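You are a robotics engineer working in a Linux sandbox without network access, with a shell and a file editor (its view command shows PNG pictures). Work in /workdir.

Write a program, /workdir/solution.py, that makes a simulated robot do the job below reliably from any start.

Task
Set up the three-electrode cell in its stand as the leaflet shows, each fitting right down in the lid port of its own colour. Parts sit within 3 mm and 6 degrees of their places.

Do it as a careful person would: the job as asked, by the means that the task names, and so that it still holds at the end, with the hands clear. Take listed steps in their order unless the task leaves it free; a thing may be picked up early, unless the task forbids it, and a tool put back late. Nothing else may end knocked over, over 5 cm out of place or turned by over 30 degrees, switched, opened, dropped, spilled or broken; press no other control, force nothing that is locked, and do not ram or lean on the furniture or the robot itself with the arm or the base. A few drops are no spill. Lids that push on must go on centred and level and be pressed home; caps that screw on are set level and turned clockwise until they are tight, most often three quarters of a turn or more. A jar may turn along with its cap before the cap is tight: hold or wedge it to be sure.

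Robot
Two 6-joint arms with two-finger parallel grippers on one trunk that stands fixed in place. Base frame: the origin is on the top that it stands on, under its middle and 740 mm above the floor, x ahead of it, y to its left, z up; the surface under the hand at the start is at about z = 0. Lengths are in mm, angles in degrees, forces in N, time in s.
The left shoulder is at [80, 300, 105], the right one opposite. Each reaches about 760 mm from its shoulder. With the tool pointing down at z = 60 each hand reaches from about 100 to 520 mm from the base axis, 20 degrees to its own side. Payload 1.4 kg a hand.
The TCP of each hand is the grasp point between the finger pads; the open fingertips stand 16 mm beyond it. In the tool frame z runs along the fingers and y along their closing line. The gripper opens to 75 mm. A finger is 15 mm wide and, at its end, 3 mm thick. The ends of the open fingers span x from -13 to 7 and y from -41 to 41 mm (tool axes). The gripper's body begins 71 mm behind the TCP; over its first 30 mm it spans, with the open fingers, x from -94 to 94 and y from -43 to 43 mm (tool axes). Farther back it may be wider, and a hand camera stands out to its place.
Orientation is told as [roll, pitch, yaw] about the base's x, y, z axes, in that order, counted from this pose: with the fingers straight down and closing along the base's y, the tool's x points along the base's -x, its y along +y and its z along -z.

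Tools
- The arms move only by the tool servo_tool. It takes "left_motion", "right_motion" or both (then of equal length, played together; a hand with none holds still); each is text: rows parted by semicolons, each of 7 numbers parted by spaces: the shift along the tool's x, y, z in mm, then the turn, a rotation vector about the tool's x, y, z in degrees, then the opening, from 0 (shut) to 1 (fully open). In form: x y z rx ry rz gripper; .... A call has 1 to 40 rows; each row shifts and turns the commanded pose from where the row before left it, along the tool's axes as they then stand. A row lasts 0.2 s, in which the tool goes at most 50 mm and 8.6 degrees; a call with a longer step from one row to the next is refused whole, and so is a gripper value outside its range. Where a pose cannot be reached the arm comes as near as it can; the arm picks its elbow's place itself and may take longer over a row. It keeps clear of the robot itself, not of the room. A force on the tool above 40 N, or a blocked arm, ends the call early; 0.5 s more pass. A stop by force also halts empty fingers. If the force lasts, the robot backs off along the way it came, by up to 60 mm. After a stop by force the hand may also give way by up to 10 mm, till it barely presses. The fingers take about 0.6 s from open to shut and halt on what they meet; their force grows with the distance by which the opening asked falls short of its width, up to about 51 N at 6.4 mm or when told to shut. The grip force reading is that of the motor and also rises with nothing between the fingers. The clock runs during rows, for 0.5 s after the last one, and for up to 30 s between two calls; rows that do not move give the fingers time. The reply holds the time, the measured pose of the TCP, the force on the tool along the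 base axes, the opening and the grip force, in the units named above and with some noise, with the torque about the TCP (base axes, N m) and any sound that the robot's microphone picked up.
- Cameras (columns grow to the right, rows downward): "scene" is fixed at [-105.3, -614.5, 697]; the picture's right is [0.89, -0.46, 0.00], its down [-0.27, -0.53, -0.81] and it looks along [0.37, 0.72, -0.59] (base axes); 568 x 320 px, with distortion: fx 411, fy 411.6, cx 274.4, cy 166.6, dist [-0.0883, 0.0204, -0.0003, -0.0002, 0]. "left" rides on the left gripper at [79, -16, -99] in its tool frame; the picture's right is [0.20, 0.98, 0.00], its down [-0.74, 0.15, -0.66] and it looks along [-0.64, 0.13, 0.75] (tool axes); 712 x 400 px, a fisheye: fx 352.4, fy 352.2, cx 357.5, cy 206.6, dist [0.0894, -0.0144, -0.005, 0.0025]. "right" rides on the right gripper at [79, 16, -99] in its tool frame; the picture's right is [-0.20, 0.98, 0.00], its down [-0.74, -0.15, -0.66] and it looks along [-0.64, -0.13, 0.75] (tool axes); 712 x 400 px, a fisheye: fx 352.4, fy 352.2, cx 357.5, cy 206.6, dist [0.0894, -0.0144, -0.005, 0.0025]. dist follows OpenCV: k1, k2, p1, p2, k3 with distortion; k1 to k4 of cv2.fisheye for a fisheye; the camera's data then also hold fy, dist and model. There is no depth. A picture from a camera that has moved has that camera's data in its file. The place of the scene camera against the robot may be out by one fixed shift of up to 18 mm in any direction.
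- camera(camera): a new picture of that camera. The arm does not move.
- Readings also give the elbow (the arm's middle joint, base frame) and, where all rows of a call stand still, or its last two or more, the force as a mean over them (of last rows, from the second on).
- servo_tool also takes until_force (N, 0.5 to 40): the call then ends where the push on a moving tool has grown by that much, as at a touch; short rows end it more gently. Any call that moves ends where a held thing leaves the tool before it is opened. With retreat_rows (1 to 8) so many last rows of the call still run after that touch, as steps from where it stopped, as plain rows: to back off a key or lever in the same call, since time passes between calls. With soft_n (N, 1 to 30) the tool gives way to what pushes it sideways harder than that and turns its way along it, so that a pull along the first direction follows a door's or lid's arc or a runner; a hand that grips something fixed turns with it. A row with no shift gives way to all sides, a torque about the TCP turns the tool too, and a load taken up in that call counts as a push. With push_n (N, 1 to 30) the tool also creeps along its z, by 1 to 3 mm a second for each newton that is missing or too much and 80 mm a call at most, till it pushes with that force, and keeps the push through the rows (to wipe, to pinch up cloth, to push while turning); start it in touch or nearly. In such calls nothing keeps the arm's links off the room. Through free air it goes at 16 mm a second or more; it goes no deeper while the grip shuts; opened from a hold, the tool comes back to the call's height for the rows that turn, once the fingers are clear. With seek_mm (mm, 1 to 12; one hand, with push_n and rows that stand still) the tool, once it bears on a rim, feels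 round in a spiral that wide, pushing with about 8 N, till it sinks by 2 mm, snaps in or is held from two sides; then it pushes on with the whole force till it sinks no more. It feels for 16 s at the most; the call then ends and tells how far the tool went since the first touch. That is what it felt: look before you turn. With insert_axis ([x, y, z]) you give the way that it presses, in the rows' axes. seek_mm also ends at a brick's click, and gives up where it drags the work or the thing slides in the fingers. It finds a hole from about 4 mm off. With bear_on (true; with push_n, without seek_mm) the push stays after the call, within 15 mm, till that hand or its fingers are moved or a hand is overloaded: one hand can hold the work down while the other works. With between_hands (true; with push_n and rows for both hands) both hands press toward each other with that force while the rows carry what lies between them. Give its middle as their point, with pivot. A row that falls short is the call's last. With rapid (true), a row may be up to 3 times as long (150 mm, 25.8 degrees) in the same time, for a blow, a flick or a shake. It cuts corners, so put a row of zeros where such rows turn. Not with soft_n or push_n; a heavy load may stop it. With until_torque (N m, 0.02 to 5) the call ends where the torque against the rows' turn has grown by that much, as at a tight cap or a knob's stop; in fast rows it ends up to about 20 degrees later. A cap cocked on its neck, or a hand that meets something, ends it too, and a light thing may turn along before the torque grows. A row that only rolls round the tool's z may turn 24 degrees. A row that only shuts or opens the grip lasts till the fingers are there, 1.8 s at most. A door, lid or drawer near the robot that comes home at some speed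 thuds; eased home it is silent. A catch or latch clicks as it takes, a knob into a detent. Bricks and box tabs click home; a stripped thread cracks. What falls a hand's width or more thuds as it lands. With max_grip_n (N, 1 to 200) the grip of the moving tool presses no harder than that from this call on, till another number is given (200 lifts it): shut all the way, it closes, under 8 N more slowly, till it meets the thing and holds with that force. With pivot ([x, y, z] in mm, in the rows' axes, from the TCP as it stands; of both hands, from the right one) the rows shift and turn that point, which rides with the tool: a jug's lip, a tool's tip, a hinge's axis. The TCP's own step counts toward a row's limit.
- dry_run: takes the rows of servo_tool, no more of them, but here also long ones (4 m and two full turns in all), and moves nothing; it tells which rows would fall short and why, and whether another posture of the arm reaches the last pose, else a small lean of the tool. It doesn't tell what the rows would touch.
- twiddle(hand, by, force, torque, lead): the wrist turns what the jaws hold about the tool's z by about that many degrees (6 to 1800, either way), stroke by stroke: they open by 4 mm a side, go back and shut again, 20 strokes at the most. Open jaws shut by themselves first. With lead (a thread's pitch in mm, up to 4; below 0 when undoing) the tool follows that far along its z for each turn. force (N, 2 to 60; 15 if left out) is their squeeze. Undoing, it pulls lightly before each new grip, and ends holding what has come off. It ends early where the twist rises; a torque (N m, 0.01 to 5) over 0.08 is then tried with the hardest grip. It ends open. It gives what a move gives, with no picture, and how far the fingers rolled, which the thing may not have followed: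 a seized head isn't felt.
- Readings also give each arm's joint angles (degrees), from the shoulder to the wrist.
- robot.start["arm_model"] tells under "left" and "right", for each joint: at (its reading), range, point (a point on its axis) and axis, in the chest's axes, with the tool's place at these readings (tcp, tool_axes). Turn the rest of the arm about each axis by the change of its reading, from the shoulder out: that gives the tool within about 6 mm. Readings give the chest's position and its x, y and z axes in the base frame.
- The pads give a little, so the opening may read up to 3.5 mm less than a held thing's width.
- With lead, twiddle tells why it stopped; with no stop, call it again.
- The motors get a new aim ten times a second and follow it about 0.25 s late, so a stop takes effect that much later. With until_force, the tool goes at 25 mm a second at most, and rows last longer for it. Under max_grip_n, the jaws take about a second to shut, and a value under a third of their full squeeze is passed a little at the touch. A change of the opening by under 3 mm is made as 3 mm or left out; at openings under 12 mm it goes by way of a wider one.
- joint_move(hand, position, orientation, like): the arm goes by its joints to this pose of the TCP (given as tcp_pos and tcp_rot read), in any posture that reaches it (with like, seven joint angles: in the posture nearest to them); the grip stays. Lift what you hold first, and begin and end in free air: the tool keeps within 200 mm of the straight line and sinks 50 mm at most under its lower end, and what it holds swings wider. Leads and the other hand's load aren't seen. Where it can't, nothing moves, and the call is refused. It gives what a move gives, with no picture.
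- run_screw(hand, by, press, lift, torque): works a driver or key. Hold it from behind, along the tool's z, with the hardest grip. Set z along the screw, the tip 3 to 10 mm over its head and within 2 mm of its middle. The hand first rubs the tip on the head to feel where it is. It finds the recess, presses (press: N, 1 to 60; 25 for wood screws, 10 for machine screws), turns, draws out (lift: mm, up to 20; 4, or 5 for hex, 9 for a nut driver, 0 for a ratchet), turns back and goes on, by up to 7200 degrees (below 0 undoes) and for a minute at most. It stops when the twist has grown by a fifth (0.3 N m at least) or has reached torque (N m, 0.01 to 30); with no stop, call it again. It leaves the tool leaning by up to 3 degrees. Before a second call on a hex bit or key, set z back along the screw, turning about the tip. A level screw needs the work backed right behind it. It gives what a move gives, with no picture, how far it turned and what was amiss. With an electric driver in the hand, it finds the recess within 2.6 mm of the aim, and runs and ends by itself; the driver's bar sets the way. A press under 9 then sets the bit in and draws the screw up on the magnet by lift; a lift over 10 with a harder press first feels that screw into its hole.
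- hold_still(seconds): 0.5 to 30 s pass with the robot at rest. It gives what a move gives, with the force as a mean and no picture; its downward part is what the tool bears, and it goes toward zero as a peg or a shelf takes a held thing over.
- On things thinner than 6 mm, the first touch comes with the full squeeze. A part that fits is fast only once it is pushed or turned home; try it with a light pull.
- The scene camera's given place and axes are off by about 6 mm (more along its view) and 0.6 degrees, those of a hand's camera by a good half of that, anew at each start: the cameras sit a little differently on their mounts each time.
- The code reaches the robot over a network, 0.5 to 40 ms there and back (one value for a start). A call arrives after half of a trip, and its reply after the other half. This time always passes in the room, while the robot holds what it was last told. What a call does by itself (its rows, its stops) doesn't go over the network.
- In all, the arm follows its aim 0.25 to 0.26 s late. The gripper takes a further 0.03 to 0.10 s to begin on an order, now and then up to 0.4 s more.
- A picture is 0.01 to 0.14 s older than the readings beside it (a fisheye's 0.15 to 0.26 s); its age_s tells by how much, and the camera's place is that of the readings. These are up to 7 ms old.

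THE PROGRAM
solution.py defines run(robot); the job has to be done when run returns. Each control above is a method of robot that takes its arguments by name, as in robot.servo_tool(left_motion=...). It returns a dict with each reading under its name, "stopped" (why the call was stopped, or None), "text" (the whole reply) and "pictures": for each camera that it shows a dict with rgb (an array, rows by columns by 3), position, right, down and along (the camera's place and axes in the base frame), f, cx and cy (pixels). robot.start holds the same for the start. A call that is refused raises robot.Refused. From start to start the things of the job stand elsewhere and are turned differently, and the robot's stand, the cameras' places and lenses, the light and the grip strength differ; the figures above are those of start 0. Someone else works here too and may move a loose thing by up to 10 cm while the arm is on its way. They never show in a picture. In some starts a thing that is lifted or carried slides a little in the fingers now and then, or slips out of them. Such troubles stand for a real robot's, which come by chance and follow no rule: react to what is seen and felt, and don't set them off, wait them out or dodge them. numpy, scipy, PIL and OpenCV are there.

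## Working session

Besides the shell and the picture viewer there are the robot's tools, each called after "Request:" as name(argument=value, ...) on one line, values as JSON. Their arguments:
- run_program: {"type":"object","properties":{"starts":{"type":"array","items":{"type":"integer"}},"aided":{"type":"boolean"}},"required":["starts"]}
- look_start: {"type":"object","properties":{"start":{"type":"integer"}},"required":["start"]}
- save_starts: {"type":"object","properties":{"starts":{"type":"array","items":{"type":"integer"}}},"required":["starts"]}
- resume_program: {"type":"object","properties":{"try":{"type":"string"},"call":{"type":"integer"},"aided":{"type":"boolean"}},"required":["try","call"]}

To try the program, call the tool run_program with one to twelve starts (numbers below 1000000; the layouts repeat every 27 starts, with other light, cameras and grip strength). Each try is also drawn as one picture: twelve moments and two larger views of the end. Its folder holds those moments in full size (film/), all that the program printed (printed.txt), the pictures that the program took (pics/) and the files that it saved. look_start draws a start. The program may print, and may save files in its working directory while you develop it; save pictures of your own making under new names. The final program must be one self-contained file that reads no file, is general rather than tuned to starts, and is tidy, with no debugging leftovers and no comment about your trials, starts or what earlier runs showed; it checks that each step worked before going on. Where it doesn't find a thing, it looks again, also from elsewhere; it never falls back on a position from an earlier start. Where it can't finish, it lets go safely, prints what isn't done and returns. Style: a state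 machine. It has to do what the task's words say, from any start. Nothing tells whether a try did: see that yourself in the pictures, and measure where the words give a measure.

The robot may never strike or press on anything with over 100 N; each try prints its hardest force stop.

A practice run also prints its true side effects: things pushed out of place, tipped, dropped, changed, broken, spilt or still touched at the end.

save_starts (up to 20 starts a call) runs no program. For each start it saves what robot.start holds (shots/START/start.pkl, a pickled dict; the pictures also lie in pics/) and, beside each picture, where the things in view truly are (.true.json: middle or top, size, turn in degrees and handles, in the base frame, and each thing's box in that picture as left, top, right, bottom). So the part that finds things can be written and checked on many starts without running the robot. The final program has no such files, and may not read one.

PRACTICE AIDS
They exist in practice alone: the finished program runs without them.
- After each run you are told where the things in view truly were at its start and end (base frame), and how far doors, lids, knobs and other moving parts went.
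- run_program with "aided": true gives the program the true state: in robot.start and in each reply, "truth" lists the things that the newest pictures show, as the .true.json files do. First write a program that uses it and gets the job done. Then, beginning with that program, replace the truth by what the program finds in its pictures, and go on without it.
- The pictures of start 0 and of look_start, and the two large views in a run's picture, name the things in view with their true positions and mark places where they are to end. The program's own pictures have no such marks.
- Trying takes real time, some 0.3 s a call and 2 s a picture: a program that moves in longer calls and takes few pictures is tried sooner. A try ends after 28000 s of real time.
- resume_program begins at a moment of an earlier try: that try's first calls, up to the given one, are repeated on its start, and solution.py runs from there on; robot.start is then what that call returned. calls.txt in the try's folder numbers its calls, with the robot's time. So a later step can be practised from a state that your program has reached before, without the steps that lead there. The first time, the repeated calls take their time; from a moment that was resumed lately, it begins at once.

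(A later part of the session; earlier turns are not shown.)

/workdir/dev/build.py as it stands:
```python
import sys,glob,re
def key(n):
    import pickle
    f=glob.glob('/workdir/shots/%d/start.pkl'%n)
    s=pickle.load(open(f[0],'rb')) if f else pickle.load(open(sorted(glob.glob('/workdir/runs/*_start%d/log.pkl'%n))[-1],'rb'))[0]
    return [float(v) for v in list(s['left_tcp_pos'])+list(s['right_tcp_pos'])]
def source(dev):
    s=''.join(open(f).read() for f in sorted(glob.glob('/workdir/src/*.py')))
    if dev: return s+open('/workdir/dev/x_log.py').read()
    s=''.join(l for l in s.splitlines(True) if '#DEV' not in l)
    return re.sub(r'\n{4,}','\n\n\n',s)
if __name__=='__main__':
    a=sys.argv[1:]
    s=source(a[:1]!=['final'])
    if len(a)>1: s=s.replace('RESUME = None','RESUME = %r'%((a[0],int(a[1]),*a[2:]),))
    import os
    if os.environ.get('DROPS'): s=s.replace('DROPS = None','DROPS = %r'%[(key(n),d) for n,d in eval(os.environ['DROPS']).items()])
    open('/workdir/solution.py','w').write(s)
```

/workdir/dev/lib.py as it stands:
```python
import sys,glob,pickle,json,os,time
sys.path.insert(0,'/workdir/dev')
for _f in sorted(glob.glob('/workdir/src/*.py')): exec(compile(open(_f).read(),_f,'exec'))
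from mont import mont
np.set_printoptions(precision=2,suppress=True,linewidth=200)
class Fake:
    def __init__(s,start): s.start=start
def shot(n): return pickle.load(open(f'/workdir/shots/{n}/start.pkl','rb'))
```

```bash
cd /workdir; cat dev/x_log.py; python3 dev/build.py; md5sum solution.py; nproc; free -g | head -2; df -h /workdir | tail -1
```

```text
import pickle, time, traceback, io, builtins
RESUME = None
DROPS = None
np.set_printoptions(suppress=True)
TRUE = {'cell stand':'stand','cell lid':'lid','glass cell':'cell','electrode holder':'rack','port stopper':'black','gas tube':'yellow','counter electrode':'red','reference electrode':'blue','working electrode':'green'}
class Tap:
    def __init__(s, robot):
        s.robot, s.start, s.log, s.truth, s.base, s.spent, s.Refused = robot, robot.start, [], {}, 0, {}, robot.Refused
        s.drops, s.state = [], None
        if DROPS and type(robot).__name__ != 'Offline':
            s.drops = list(min(DROPS, key=lambda d: norm(np.subtract(d[0], robot.start['left_tcp_pos'] + robot.start['right_tcp_pos'])))[1])
    def inject(s, name, kw):
        if name != 'servo_tool' or not s.drops or isinstance(s.drops[0][2], str) or (s.job.name, s.state) != s.drops[0][:2] or s.job.thing.parent is not s.job.arm: return
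        key = s.job.arm.side + '_motion'
        if key not in kw: return
        rows = kw[key].split('; '); k = max(1, int(len(rows) * s.drops[0][2])); w = (s.job.part.width + 7) / 75
        s.robot.servo_tool(**{key: '; '.join(rows[:k])})
        s.robot.servo_tool(**{key: '; '.join(['0 0 0 0 0 0 %.3f' % w] * 5)})
        if len(s.drops[0]) < 4 and s.job.name in ('cell', 'lid'): s.robot.servo_tool(**{key: '; '.join(['%.1f %.1f %.1f 0 0 0 %.3f' % (*(10 * s.job.arm.hand()[2, :3]), w)] * 4)})
        r = dict(s.robot.servo_tool(**{key: '; '.join(['0 0 0 0 0 0 0'] * 3)})); r['stopped'] = 'test: let go'
        print('   LET GO', s.drops.pop(0), r[s.job.arm.side + '_tcp_pos']); return r
    def misplace(s):
        j = s.job
        if s.drops and isinstance(s.drops[0][2], str) and j.todo and (j.todo[0], s.state) == s.drops[0][:2]:
            _, _, name, far = s.drops.pop(0); t = j.things[name]; rng = np.random.default_rng(len(s.log)); best = None
            rest = j.model.blocks([o for o in j.things.values() if o.root() is not t])
            for a in rng.uniform(0, 7, 12):
                W = shift([far * np.cos(a), far * np.sin(a), 0]) @ t.local @ turn(2, rng.normal(0, 0.2) * far / 100)
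                pts = apply(W, mirrored([(dict(rack=115, stand=70).get(name, 25), dict(rack=35, stand=55).get(name, 25), 5), (0, 30, 5)]))
                m = min(block_gaps(rest, pts).min(), 40) + min(min(norm(pts - a.base).min() for a in j.arms) - 170, 0) + min(440 - min(norm(W[:3, 3] - a.base) for a in j.arms), 0)
                if best is None or m > best[0]: best = m, W
            print('   MISPLACED', name, (best[1] - t.local)[:2, 3].round(), round(wrap(yaw_of(best[1]) - yaw_of(t.local)) / RAD)); t.local = best[1]
    def __getattr__(s, name):
        def call(**kw):
            t = time.time(); r = s.inject(name, kw) or getattr(s.robot, name)(**kw); s.spent[name] = s.spent.get(name, 0) + time.time() - t; s.log.append((name, kw, r)); n = s.base + len(s.log)
            if r.get('stopped'): print('   STOP', n, r['stopped'])
            for w in ('left the', 'slip', 'thud', 'click', 'crack', 'sound', 'hear', 'out of reach'):
                if w in r.get('text', ''): print('   TEXT', n, [l for l in r['text'].split('\n') if w in l]); break
            for t in r.get('truth') or []:
                o = s.truth.get(t['name']); s.truth[t['name']] = t
                if o and t['name'] in TRUE and TRUE[t['name']] != s.job.name and norm(np.subtract(o['centre'], t['centre'])) > 1.8: print('   TRUTH moved', n, t['name'], o['centre'], t['centre'], t['tilt'])
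                if TRUE.get(t['name'], 0) == s.job.name and s.job.thing.parent is s.job.arm:
                    a = s.job.arm; H = shift(r[a.side + '_tcp_pos']) if name != 'camera' else None
                    if H is not None:
                        H[:3, :3] = Rotation.from_euler('xyz', r[a.side + '_tcp_rot'], degrees=True).as_matrix() * [-1, 1, -1]; H = a.hand(a.ik(H))
                    note('      truth', t['centre'], t['yaw'], t['tilt'], 'inhand', apply(inv(a.hand() if H is None else H), [t['centre']])[0].round(1))
            return r
        return call
def freeze(job, state):
    class P(pickle.Pickler):
        def persistent_id(s, o):
            if isinstance(o, Tap): return 'tap'
            if o is job.eyes.album and len(o) >= 10: return 'album'
            if isinstance(o, type) and globals().get(o.__name__) is o: return 'cls:' + o.__name__
            if isinstance(o, Shape): return 'shape:' + [k for k, v in SHAPES.items() if v is o][0]
    f = io.BytesIO(); P(f).dump((job, state, RNG.bit_generator.state)); return f.getvalue()
def thaw(data, tap):
    class U(pickle.Unpickler):
        def persistent_load(s, k): return tap if k == 'tap' else [None] * 10 if k == 'album' else globals()[k[4:]] if k[:4] == 'cls:' else SHAPES[k[6:]]
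    job, state, RNG.bit_generator.state = U(io.BytesIO(data)).load()
    for arm in job.arms: arm.error = job.model.x[arm.slot]
    return job, state
def run(robot, resume=None):
    tap = Tap(robot); t0 = time.time(); log = []; snaps = []; resume = resume or RESUME
    def note(*w):
        log.append(' '.join(map(str, (tap.base + len(tap.log),) + w)))
        if w[0] == '--': tap.state = w[1]; tap.misplace(); snaps.append((tap.base + len(tap.log), w[1], freeze(tap.job, w[1])))
    globals()['note'] = note; globals()['print'] = lambda *w: (note(*w), builtins.print(*w))[0]
    look = Eyes.look
    def spy(self, arm):
        seen = look(self, arm); note('   look', arm.side[0], ' '.join(n[:3] + '-+'[int(v)] for n, v in seen.items())); return seen
    Eyes.look = spy
    oldfit = Eyes.fit
    def spyfit(self, view, thing, M, spread):
        f = oldfit(self, view, thing, M, spread)
        if isinstance(thing.parent, Arm) and f.count > 5: note('      fit', thing.name, '%.2f n%d su%.0f' % (f.support, f.count, f.surprise), (unsmall(inv(M) @ f.M) / UNITS).round(1))
        return f
    Eyes.fit = spyfit
    try:
        if resume:
            tap.start, _, old = pickle.load(open('/workdir/runs/%s/log.pkl' % resume[0], 'rb'))
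            tap.base, _, data = [s for s in old if s[0] == resume[1]][0]
            tap.job, state = thaw(data, tap); tap.job.run(getattr(tap.job, resume[2] if len(resume) > 2 else state))
        else:
            tap.job = Job(tap); tap.job.run(tap.job.survey)
    except Exception:
        print(traceback.format_exc()[-900:])
    Eyes.look, Eyes.fit = look, oldfit
    print('todo', tap.job.todo, 'calls', len(tap.log), 'pics', sum(c[0] == 'camera' for c in tap.log), 'real %.0f cpu %.0f' % (time.time() - t0, time.process_time()), 'MB %d' % (__import__('resource').getrusage(0).ru_maxrss / 1e3), {k[:3]: round(v) for k, v in tap.spent.items()})
    if type(robot).__name__ != 'Offline':
        open('notes.txt', 'w').write('\n'.join(log) + '\n'); pickle.dump((tap.start, (tap.base, tap.log), snaps), open('log.pkl', 'wb'))
    else: robot.notes = log
    return tap.job
3d2a9e61744f783adb379ff7603f1e69  solution.py
2
               total        used        free      shared  buff/cache   available
Mem:               3           0           3           0           0           3
/dev/vda        252G   14G   68G  18% /
```

Request:
run_program(starts=[3026])

```text
start 3026: the program ran to its end; ended at 533 s after 230 calls; force stops 0; side effects: none; picture: runs/029_start3026/film.png
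truly, at the start (base frame, mm): cell stand middle [230.0, 159.0, 18.0], turned 130.0 degrees; glass cell middle [234.0, 329.0, 35.0], turned -68.0 degrees; cell lid middle [366.0, 405.0, 10.0], turned -14.0 degrees; gas tube middle [169.0, -164.0, 66.0], turned -71.0 degrees; counter electrode middle [117.0, -13.0, 73.0], turned -71.0 degrees; reference electrode middle [156.0, -126.0, 80.0], turned -71.0 degrees; working electrode middle [130.0, -51.0, 87.0], turned -71.0 degrees; cap middle [610.0, -310.0, 129.0], turned -80.0 degrees; lab bottle middle [610.0, -310.0, 68.0], turned -80.0 degrees; leaflet middle [560.0, 115.0, 133.0], turned -96.0 degrees; conical flask middle [610.0, -430.0, 73.0], turned -90.0 degrees; electrode holder middle [143.0, -88.0, 39.0], turned -71.0 degrees; box of nitrile gloves middle [610.0, 650.0, 33.0], turned -86.0 degrees
truly, at the end (base frame, mm): cell stand middle [230.0, 159.0, 18.0], turned 130.0 degrees; glass cell middle [231.0, 159.0, 50.0], turned -153.0 degrees; cell lid middle [231.0, 160.0, 85.0], turned 130.0 degrees; port stopper middle [244.0, 171.0, 94.0], turned -45.0 degrees; gas tube middle [217.0, 148.0, 83.0], turned -53.0 degrees; counter electrode middle [242.0, 146.0, 90.0], turned -18.0 degrees; reference electrode middle [220.0, 173.0, 97.0], turned -30.0 degrees; working electrode middle [231.0, 160.0, 104.0], turned -38.0 degrees; electrode holder middle [143.0, -88.0, 39.0], turned -71.0 degrees; cap middle [610.0, -310.0, 129.0], turned -80.0 degrees; conical flask middle [610.0, -430.0, 73.0], turned -90.0 degrees; lab bottle middle [610.0, -310.0, 68.0], turned -80.0 degrees; leaflet middle [560.0, 115.0, 133.0], turned -96.0 degrees
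The cell is set up.
todo [] calls 230 pics 84 real 837 cpu 86 MB 663 {'ser': 614, 'cam': 141}
```

```bash
cd /workdir; grep -l "LET GO\|left the tool" runs/*/notes.txt | while read f; do echo "$f $(grep -h 'LET GO' $f | cut -c1-60 | tr '\n' ';') real:$(grep -c 'left the tool' $f) found0:$(grep -c 'found \[\]' $f) notfound:$(grep -c 'not to be found' $f) $(tail -1 $f | cut -c1-70)"; done
```

```text
runs/023_start2003/notes.txt 133    LET GO ('red', 'carry', 0.6) [253.9, -345.7, 249.5]; real:0 found0:0 notfound:0 138 todo ['red', 'blue', 'green'] calls 138 pics 52 real 526 cpu 54 MB
runs/023_start2004/notes.txt 22    LET GO ('cell', 'lift', 0.5) [211.5, -115.1, 85.0]; real:0 found0:0 notfound:0 418 todo [] calls 418 pics 126 real 1805 cpu 124 MB 700 {'ser': 1440, 
runs/023_start2005/notes.txt 17    LET GO ('cell', 'carry', 0.5) [241.0, -194.4, 117.6]; real:0 found0:0 notfound:6 326 todo ['cell', 'lid', 'black', 'yellow', 'red', 'blue', 'green'] ca
runs/023_start2006/notes.txt 44    LET GO ('lid', 'carry', 0.5) [245.1, -162.8, 149.2]; real:0 found0:0 notfound:0 51 todo ['lid', 'black', 'yellow', 'red', 'blue', 'green'] calls 51 pi
runs/023_start2007/notes.txt 69    LET GO ('black', 'lift', 0.9) [182.2, -26.7, 165.2]; real:0 found0:0 notfound:0 76 todo ['black', 'yellow', 'red', 'blue', 'green'] calls 76 pics 30 r
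runs/023_start2008/notes.txt 76    LET GO ('black', 'carry', 0.5) [302.3, -431.2, 161.4]; real:0 found0:0 notfound:0 83 todo ['black', 'yellow', 'red', 'blue', 'green'] calls 83 pics 31 r
runs/023_start2009/notes.txt 139    LET GO ('yellow', 'carry', 0.5) [358.8, -404.8, 202.1; real:0 found0:0 notfound:0 146 todo ['yellow', 'red', 'blue', 'green'] calls 146 pics 45 real 550
runs/023_start2010/notes.txt 107    LET GO ('yellow', 'lift', 0.9) [320.5, -607.0, 195.3]; real:0 found0:0 notfound:0 114 todo ['yellow', 'red', 'blue', 'green'] calls 114 pics 44 real 477
runs/024_start2003/notes.txt 130    LET GO ('red', 'carry', 0.6) [253.8, -344.5, 238.8]; real:0 found0:1 notfound:0 298 todo [] calls 298 pics 105 real 1251 cpu 123 MB 670 {'ser': 908, '
runs/024_start2004/notes.txt 18    LET GO ('cell', 'lift', 0.5, 1) [152.9, -116.7, 85.0]; real:0 found0:12 notfound:0 60 todo ['cell', 'lid', 'black', 'yellow', 'red', 'blue', 'green'] cal
runs/024_start2005/notes.txt 31    LET GO ('cell', 'carry', 0.35) [230.9, -161.8, 148.1]; real:0 found0:42 notfound:3 132 todo ['cell', 'lid', 'black', 'yellow', 'red', 'blue', 'green'] ca
runs/024_start2006/notes.txt 16    LET GO ('cell', 'lift', 0.9) [366.2, -328.8, 152.7];58    LET GO ('lid', 'carry', 1.0) [248.0, -209.1, 185.9]; real:0 found0:1 notfound:0 217 todo [] calls 217 pics 77 real 867 cpu 90 MB 691 {'ser': 600, 'cam
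runs/024_start2007/notes.txt 77    LET GO ('black', 'lift', 0.9) [181.2, -27.1, 164.9];239    LET GO ('green', 'carry', 0.5) [198.1, 119.3, 289.7]; real:0 found0:4 notfound:0 266 todo ['green'] calls 266 pics 85 real 1283 cpu 283 MB 677 {'ser': 
runs/024_start2008/notes.txt 88    LET GO ('black', 'carry', 0.5) [310.8, -388.4, 165.5]; real:0 found0:1 notfound:0 284 todo [] calls 284 pics 95 real 1151 cpu 124 MB 624 {'ser': 812, 'c
runs/024_start2009/notes.txt 140    LET GO ('yellow', 'carry', 0.5) [367.1, -411.2, 202.2; real:0 found0:1 notfound:0 211 todo ['yellow', 'red', 'blue', 'green'] calls 211 pics 61 real 888
runs/024_start2010/notes.txt 119    LET GO ('yellow', 'lift', 0.9) [322.3, -609.3, 192.3];203    LET GO ('blue', 'carry', 1.0) [299.8, -306.7, 253.3]; real:0 found0:0 notfound:0 222 todo ['blue', 'green'] calls 222 pics 74 real 1144 cpu 254 MB 604 
runs/025_start2009/notes.txt  real:6 found0:3 notfound:0 329 todo [] calls 329 pics 98 real 1293 cpu 121 MB 649 {'ser': 987, 'c
runs/027_start2014/notes.txt  real:3 found0:1 notfound:0 273 todo [] calls 273 pics 103 real 1215 cpu 116 MB 692 {'ser': 861, '
runs/027_start2015/notes.txt 167    LET GO ('blue', 'carry', 0.25) [314.5, -461.5, 231.6]; real:0 found0:42 notfound:3 270 todo ['blue', 'green'] calls 270 pics 107 real 1276 cpu 186 MB 625
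runs/027_start2022/notes.txt 46    LET GO ('lid', 'carry', 0.5) [294.5, -233.3, 155.7];150    LET GO ('red', 'carry', 0.3) [282.7, -434.3, 216.1]; real:0 found0:1 notfound:0 448 todo [] calls 448 pics 140 real 1969 cpu 185 MB 724 {'ser': 1480, 
runs/027_start2023/notes.txt 73    LET GO ('black', 'carry', 0.6) [275.3, -379.1, 167.0];206    LET GO ('green', 'carry', 0.4) [255.1, -350.7, 274.8]; real:0 found0:1 notfound:0 321 todo [] calls 321 pics 107 real 1455 cpu 157 MB 707 {'ser': 1049, 
runs/027_start2026/notes.txt 114    LET GO ('yellow', 'carry', 0.4) [205.5, 99.4, 228.9];219    LET GO ('blue', 'carry', 0.7) [329.1, 201.6, 269.5]; real:0 found0:2 notfound:0 366 todo [] calls 366 pics 119 real 1577 cpu 184 MB 664 {'ser': 1126, 
```

```bash
cd /workdir; cat src/20_arm.py; cat dev/replay.py | head -30
```

```text
# ---------------------------------------------------------------- the arms

# From each joint to the next, the joints' axes, and which of the seven readings they are.
LINKS = np.array([[0, 0, 0], [20, 0, 105], [0, 0, 264], [-60, 0, 245], [0, 0, 74], [0, 0, 0.]])
AXES = (2, 1, 1, 1, 0, 2)
USED = [0, 1, 3, 4, 5, 6]
TOOL = np.array([44.1, 0, 166.3])
OPEN = 75.0
RUN_UP = 18
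WRIST_LAG = 0.09
DRAG_PER_LOAD = np.array([0, 0.4, 0, 0.7, 1.5, 0])
# The links as balls: x, y, z, radius.
LINK_BALLS = {
    0: [(0, 0, 35, 48), (20, 0, 105, 50)],
    1: [(0, 0, z, 40) for z in (60, 110, 160, 210)] + [(0, 0, 264, 46)],
    2: [(-60, 0, z, 38) for z in (40, 90, 140, 190, 245)],
    3: [(-35, 0, 35, 36), (-60, 0, 74, 42)],
}
# Cuts through a finger: z, near x, far x, thickness.
FINGER = np.array([[16, 6.7, -5.5, 2.8], [8, 7.2, -11.6, 3.9], [0, 7.6, -17.8, 5], [-10, 8, -25.4, 7.5],
                   [-22, 9, -35, 13], [-38, 10, -50, 20], [-58, 12, -75, 28]])
# Link, centre and mass in kg.
MASSES = ((1, (0, 0, 130), 1.2), (2, (-50, 0, 130), 1.0), (3, (-40, 0, 60), 0.45), (5, (0, 0, 70), 0.9))

# What sets the true arm apart from its readings: the base's pose, the joints' zeros, their play and their give under
# load, the camera's seat, and a rest in the joints and at the tool that changes as the arm moves.
BASE, ZERO, PLAY, GIVE, SEAT, REST = (slice(k, k + 6) for k in range(0, 36, 6))
STRAY = slice(36, 39)
ERROR_UNITS = np.r_[UNITS, [RAD] * 18, UNITS, [RAD] * 6, 1, 1, 1]
ERROR_MEAN = ERROR_UNITS * np.r_[0, 0, 0, 0, -0.9, 0, [0] * 6, 0, 0.3, 0, 0.25, 0.2, 0,
                                 0, 0.04, 0.06, 0.3, 0.4, 0, [0] * 15]
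ERROR_SIGMA = ERROR_UNITS * np.r_[20, 20, 12, 0.5, 0.6, 0.3, 1.2, 0.8, 1.2, 3.5, 3, 3, 0, 0.15, 0.1, 0.15, 0.15, 0.2,
                                  0, 0.05, 0.1, 0.4, 0.4, 0.4, 1.8, 1.8, 4.2, 0.35, 0.35, 0.35,
                                  0.1, 0.1, 0.12, 0.2, 0.2, 0.2, 0.6, 0.6, 0.6]


class Arm:
    """One arm: its kinematics, its shape, and moves that make up for the friction of its joints."""

    def __init__(self, robot, side):
        self.robot, self.side, self.other = robot, side, None
        model = robot.start["arm_model"][side]
        self.mirror = model["axis"][0][2]
        self.base = np.array(model["point"][0]) * [1, 1, 0]
        ends = (np.array(model["range"])[USED].T - [0, 0, 0, 0, 90, 0]) * RAD
        ends[:, [0, 4, 5]] *= self.mirror
        self.ends = np.sort(ends, 0)
        self.low = np.maximum(self.ends[0], np.array([-115, -50, 32, -180, -180, -180]) * RAD)
        self.high = np.minimum(self.ends[1], np.array([115, 180, 180, 180, 180, 180]) * RAD)
        self.read(robot.start)
        self.mount = inv(self.tcp) @ camera_pose(robot.start["pictures"][side])
        self.error = ERROR_MEAN.copy()
        self.aim = self.tcp
        self.opening = self.width / OPEN
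        self.sag = np.zeros(6)
        self.drag = np.array([0.45, 0.32, 0.85, 0.52, 0.55, 0.65]) * RAD
        self.doubt = np.tile(np.diag([0.5, 0.2]) ** 2, (6, 1, 1))

    def read(self, reply):
        """Takes over the readings of a reply."""
        self.reply = reply #DEV
        self.tcp = shift(reply[self.side + "_tcp_pos"])
        rotation = Rotation.from_euler("xyz", reply[self.side + "_tcp_rot"], degrees=True)
        self.tcp[:3, :3] = rotation.as_matrix() * [-1, 1, -1]
        joints = (np.array(reply[self.side + "_joint angles"])[USED] - [0, 0, 0, 0, 90, 0]) * RAD
        joints[[0, 4, 5]] *= self.mirror
        solved = self.ik(self.tcp)
        self.q = solved if np.abs(solved - joints).max() < RAD else joints
        self.width = reply[self.side + "_gripper_width"]
        self.force = np.array(reply[self.side + "_contact_force"]) #DEV

    def frames(self, q):
        """The frames of the six links and of the tool, as the readings have them."""
        M, out = shift(self.base), []
        for j in range(6):
            M = M @ shift(LINKS[j]) @ turn(AXES[j], q[..., j])
            out.append(M)
        return out + [M @ shift(TOOL)]

    def fk(self, q):
        return self.frames(q)[-1]

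    def load(self, q):
        """The torque of the arm's weight on each joint, in N m."""
        frames, load = self.frames(q), np.zeros(q.shape)
        for link, centre, mass in MASSES:
            at = apply(frames[link], [centre])[..., 0, :]
            for j in range(1, link + 1):
                lever, axis = at - frames[j][..., :3, 3], frames[j][..., :3, AXES[j]]
                load[..., j] += 0.00981 * mass * (lever[..., 0] * axis[..., 1] - lever[..., 1] * axis[..., 0])
        return load

    def true_frames(self, q, error=None):
        """Where the links and the tool really are at the readings q."""
        error = self.error if error is None else error
        load = self.load(q)
        bent = q + error[..., ZERO] + error[..., REST]
        bent = bent + error[..., PLAY] * np.tanh(load / 0.1) + error[..., GIVE] * load
        seat = shift(self.base + error[..., STRAY]) @ small(error[..., BASE]) @ shift(-self.base)
        return [seat @ M for M in self.frames(bent)]

    def hand(self, q=None):
        """Where the tool really is, now or at the readings q."""
        return self.true_frames(self.q if q is None else q)[-1]

    def lens_seat(self, error=None):
        """The camera's pose in the tool frame."""
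        return self.mount @ small((self.error if error is None else error)[..., SEAT])

    def solve(self, T):
        """The readings at which the tool really is at T."""
        aim = T
        for _ in range(4):
            q = self.ik(aim)
            aim = aim @ inv(self.hand(np.nan_to_num(q))) @ T
        return np.where(np.isnan(q), q, self.ik(aim))

    def ik(self, T):
        """Joint angles with the elbow up; NaN where the pose is out of reach."""
        R = T[..., :3, :3]
        wrist = T[..., :3, 3] - R @ TOOL - self.base
        pan = np.arctan2(wrist[..., 1], wrist[..., 0])
        R = turn(2, -pan)[..., :3, :3] @ R
        pitch = np.arctan2(R[..., 0, 2], R[..., 2, 2]) % (2 * np.pi)
        u = norm(wrist[..., :2]) - LINKS[1, 0] - LINKS[4, 2] * np.sin(pitch)
        v = wrist[..., 2] - LINKS[1, 2] - LINKS[4, 2] * np.cos(pitch)
        a, b = norm(LINKS[2:4])
        with np.errstate(invalid="ignore"):
            bend = np.arccos((u * u + v * v - a * a - b * b) / (2 * a * b))
        shoulder = np.arctan2(u, v) - np.arctan2(b * np.sin(bend), a + b * np.cos(bend))
        elbow = bend - np.arctan2(LINKS[3, 0], LINKS[3, 2])
        return np.stack([pan, shoulder, elbow, pitch - shoulder - elbow, -np.arcsin(np.clip(R[..., 1, 2], -1, 1)),
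                         np.arctan2(R[..., 1, 0], R[..., 1, 1])], -1)

    def spare(self, q):
        """How far the joints are from their ends, in degrees, and the wrist from coming over the base."""
        pitch = np.cumsum(q[..., 1:4], -1)
        radius = LINKS[1, 0] + np.sin(pitch) @ LINKS[2:5, 2] + np.cos(pitch) @ LINKS[2:5, 0]
        spare = np.minimum(np.minimum(q - self.low, self.high - q).min(-1) / RAD, (radius - 70) / 3)
        return np.nan_to_num(spare, nan=-99)

    def hand_balls(self, width):
        """The gripper as balls (x, y, z, radius) in the tool frame."""
        balls = [(-44, 0, z, 35) for z in (-170, -140, -110)]
        balls += [(x, y, -80, 21) for x in (-72, -44, -16) for y in (-28, 0, 28)]
        eye = self.mount[:3, 3]
        balls += [(*(eye + k * ([-15, 0, -125] - eye)), r) for k, r in ((0, 19), (0.3, 12), (0.55, 12), (0.8, 12))]
        for z, near, far, thick in FINGER:
            r = thick / 2
            for x in np.linspace(near - r, far + r, 2 if z > 10 else 3):
                balls += [(x, side * (width / 2 + r), min(z, 16 - r), r) for side in (-1, 1)]
        return np.array(balls, float)

    def balls(self, frames, in_hand):
        """The links and the balls that ride with the tool, in the base frame: centres and radii."""
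        groups = [(frames[j], np.array(b, float)) for j, b in LINK_BALLS.items()] + [(frames[-1], in_hand)]
        return (np.concatenate([apply(M, b[:, :3]) for M, b in groups], -2),
                np.concatenate([b[:, 3] for _, b in groups]))

    def hides(self, q, points, eyes, with_hand=True):
        """Which points the arm at the readings q hides from their eyes."""
        frames = self.true_frames(q)
        balls = self.hand_balls(self.width)
        centres, radii = self.balls(frames, balls[(balls[:, 3] > 8) & with_hand])
        way, to = (points - eyes)[:, None], centres - eyes[:, None]
        t = np.clip((way * to).sum(-1) / (way * way).sum(-1), 0, 1)
        hidden = (norm(t[..., None] * way - to) < radii).any(1)
        x, y, z = apply(inv(frames[-1]), points[:, None] - unit(way) * np.arange(1, 110, 2)[:, None]).T
        near, far, thick = (np.interp(-z, -FINGER[:, 0], FINGER[:, k]) for k in (1, 2, 3))
        inside = (z < 17) & (z > -75) & (x < near + 1) & (x > far - 1)
        inside &= np.abs(np.abs(y) - (self.width + thick) / 2 - 1) < thick / 2 + 0.5
        return hidden | inside.any(0) & with_hand

    def play(self, poses, **options):
        """Sends commanded poses, one to a row, or to several where the step is too long for one."""
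        poses = np.concatenate([self.aim[None], poses])
        steps = unsmall(inv(poses[:-1]) @ poses[1:]) / UNITS
        pieces = np.maximum(norm(steps[:, :3]) // 48, norm(steps[:, 3:]) // 8.4).astype(int)
        poses = np.concatenate([between(a, b, n + 2)[1:] for a, b, n in zip(poses, poses[1:], pieces)])
        for first in range(0, len(poses), 40):
            chunk = np.concatenate([self.aim[None], poses[first:first + 40]])
            steps = unsmall(inv(chunk[:-1]) @ chunk[1:]) / UNITS
            rows = "; ".join(" ".join("%.4f" % v for v in (*step, self.opening)) for step in steps)
            try:
                reply = self.robot.servo_tool(**{self.side + "_motion": rows}, **options)
            except self.robot.Refused as refusal:
                raise Trouble("a move of the %s arm was refused (%s)" % (self.side, refusal))
            self.read(reply)
            if norm(reply[self.other.side + "_tcp_pos"] - self.other.tcp[:3, 3]) > 0.8:
                self.other.read(reply)
            self.aim = chunk[-1]
            if reply["stopped"] or "out of reach" in reply["text"]:
                self.aim = self.fk(self.q + self.sag)
                self.doubt[:, 0, 0] += 0.5
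                raise Trouble("the %s arm stopped short (%s)" % (self.side, reply["stopped"] or "out of reach"))

    def paced(self, path, speed, dwell=0):
        """Rows along a dense line of joint angles at speed (mm/s), easing in and out, with dwell more at each point."""
        poses = self.fk(path)
        steps = unsmall(inv(poses[:-1]) @ poses[1:])
        rows = np.maximum(norm(steps[:, :3]) / (0.2 * speed), norm(steps[:, 3:]) / (min(7.5, 0.1 * speed) * RAD))
        along = np.r_[0, np.cumsum(rows + dwell + 1e-9)]
        count = int(np.ceil(along[-1]))
        pace = np.r_[0.35, 0.7, np.ones(count - 2), 0.7, 0.35] if count > 2 else np.ones(count)
        return np.transpose([np.interp(np.cumsum(pace) / pace.sum() * along[-1], along, joint) for joint in path.T])

    def follow(self, path, speed, free=True):
        """Runs along a dense line of joint angles and rests at its end. Each joint is led by its friction, and the
        slow wrist by its lag. A move that ends in free air teaches what the friction is."""
        start, goal = self.q, path[-1]
        path = np.vstack([start, path])
        edge, lead = start.copy(), np.zeros_like(path)
        for k in range(1, len(path)):
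            moved = np.abs(path[k] - edge) > 0.06 * RAD
            lead[k] = np.where(moved, np.sign(path[k] - edge), lead[k - 1])
            edge = np.where(moved, path[k], edge)
        if speed < 50:
            lead = np.where(lead != 0, lead, lead[np.argmax(lead != 0, 0), np.arange(6)])
        lead *= 1 + DRAG_PER_LOAD * np.abs(self.load(path))
        push = path + lead * self.drag
        if speed < 50:
            rows = [push[0], self.paced(push, speed)]
        else:
            ways = unit(np.diff(path, axis=0))
            rows = [self.paced(push, speed, 1.5 * norm(np.diff(ways, axis=0, prepend=ways[:1])))]
        rows = np.vstack(rows + [push[-1]] * 3 + [goal])
        rows[:-1, 3:] += WRIST_LAG / 0.2 * np.diff(rows[:, 3:], axis=0)
        self.play(self.fk(np.clip(rows + self.sag, self.ends[0] + 0.3 * RAD, self.ends[1] - 0.3 * RAD)))
        if free:
            self.learn(goal - self.q, lead[-1], np.abs(goal - start).max() / RAD)

    def learn(self, miss, way, travel):
        """Updates each joint's sag and friction from what it missed its goal by."""
        for j in np.flatnonzero(way):
            self.doubt[j] += np.diag([0.055 ** 2 + min(0.007 * travel, 0.2) ** 2, 0.01 ** 2])
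            h = np.array([1, way[j]])
            gain = self.doubt[j] @ h / (h @ self.doubt[j] @ h + 0.3 ** 2)
            self.doubt[j] -= np.outer(gain, h @ self.doubt[j])
            change = gain * np.clip(miss[j], -1.5 * RAD, 1.5 * RAD)
            self.sag[j] += change[0]
            self.drag[j] = np.clip(self.drag[j] + change[1], 0.05 * RAD, 2 * RAD)

    def slide(self, T, speed, free=True):
        """Takes the tool along a straight line to the true pose T."""
        here = self.hand()
        step = unsmall(inv(here) @ T) / UNITS
        path = self.solve(between(here, T, int(max(norm(step[:3]) / 3, norm(step[3:]))) + 2)[1:])
        if self.spare(path).min() < min(self.spare(self.q), 0) - 2:
            raise Trouble("the %s arm cannot reach there" % self.side)
        self.follow(path, speed, free)

    def stroke(self, T, point, axis, beyond=0):
        """Backs off against axis and runs in again, so that a point on the tool comes to rest where the tool at T has
        it, or passes there and goes on beyond. Joints start with a jerk, so each gets a run-up or is left alone."""
        line = self.solve(shift(np.r_[-RUN_UP, np.linspace(0, beyond, 6)][:, None] * axis) @ T)
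        if self.spare(line).min() < -2:
            raise Trouble("the %s arm cannot reach there" % self.side)
        goal, run = line[1].copy(), line[1] - line[0]
        tip = self.hand(goal + np.vstack([np.zeros(6), 1e-4 * np.eye(6)])) @ shift(point)
        J = (unsmall(inv(tip[0]) @ tip[1:]) * [1, 1, 1, 25, 25, 25]).T / 1e-4
        idle = np.abs(run) < 0.25 * RAD
        for still in (idle, idle & (np.arange(6) > 3), idle & False):
            change = np.where(still, self.q - goal, 0)
            change[~still] = np.linalg.lstsq(J[:, ~still], -J @ change, rcond=1e-3)[0]
            if norm(J @ change) < 0.35:
                break
        goal += change
        run = np.where(still, 0, np.where(idle, 1, np.sign(run)) * np.maximum(np.abs(run), RAD))
        path = goal - np.linspace(1, 0, 9)[1:, None] * run
        if beyond:
            path = np.vstack([path, goal + np.where(idle, 0, line[2:] - line[1])])
        self.follow(np.linspace(self.q, goal - run, 6)[1:], 60)
        self.follow(path, 25, free=not beyond)

    def grip(self, width, force=200):
        """Sets the jaws and waits for them."""
        self.opening = width / OPEN
        self.play(np.array([self.aim] * (8 if width == 0 else 4)), max_grip_n=force)


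def camera_pose(picture):
    u, _, vt = np.linalg.svd(np.array([picture["right"], picture["down"], picture["along"]], float).T)
    M = shift(picture["position"])
    M[:3, :3] = u @ vt
    return M
from lib import *
NAMES={'cell stand':'stand','cell lid':'lid','glass cell':'cell','electrode holder':'rack','port stopper':'black','gas tube':'yellow','counter electrode':'red','reference electrode':'blue','working electrode':'green'}
def tpose(t): return upright(t['centre'][0],t['centre'][1],0,t['yaw']*RAD)
sig=lambda *s:np.diag((np.array(s)*UNITS)**2)
def draw(v,M,E,good=None,s=2,im=None):
    if im is None: im=cv2.resize(v.rgb.clip(0,255).astype(np.uint8)[:,:,::-1],None,fx=s,fy=s,interpolation=cv2.INTER_CUBIC)
    for k,p in enumerate(v.lens.pixel(apply(M,E[:,:3]))): cv2.circle(im,tuple(((p*s+(s-1)/2)*16).astype(int)),14,(0,255,0) if good is not None and good[k] else (255,0,255),-1,cv2.LINE_AA,4)
    return im
def crop(v,im,M,c,w,h,s):
    return cv2.getRectSubPix(im,(w,h),tuple((v.lens.pixel(apply(M,[c]))[0]*s).astype(float)))[::-1,::-1].copy()
def replay(run,stop=999,verbose=False,skip=lambda k,e:False):
    start,log,T1=pickle.load(open(f'/workdir/runs/{run}/log.pkl','rb'))
    A={s:Arm(Fake(start),s) for s in ('left','right')}; m=Model(list(A.values())); obs=[]
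    T={NAMES[t['name']]:t for t in start['truth'] if t['name'] in NAMES}; T={**{NAMES[n]:t for n,t in T1.items() if n in NAMES},**T}
    for n in ('stand','lid','cell','rack'): m.put(m.things[n],None,tpose(T[n]),sig(.5,.5,.1,.03,.03,.5))
    for n in SLOTS: m.put(m.things[n],m.things['rack'],shift([SLOTS[n],0,78]),sig(.4,.4,.2,.5,.5,.1))
    for s,a in A.items():
        v=View(start['pictures'][s],a,True); pr=lambda x:inv(a.lens_seat(x[...,a.slot])); F=Fit(v,fingers_shape(a.width),*m.expect(pr)); m.update(pr,F.M,F.information,F.pull)
    for k,e in enumerate(log[:stop]):
        a=A[e['side']]; a.read(e['reply'])
        if skip(k,e): continue
        m.age(); v=View(e['pic'],a); line=''
        for n,t in m.things.items():
            if n in ('rack','leaflet'): continue
            pr=lambda x:inv(m.eye(a,x))@m.pose(t,x); M,S=m.expect(pr)
            if not v.usable(v.lens.pixel(M[:3,3]+M[:3,2]*20)) and n!='rack': continue
            C=m.eye(a)
            def sight(X,C=C,t=t):
                h=np.zeros(len(X),bool)
                for o in m.things.values():
```

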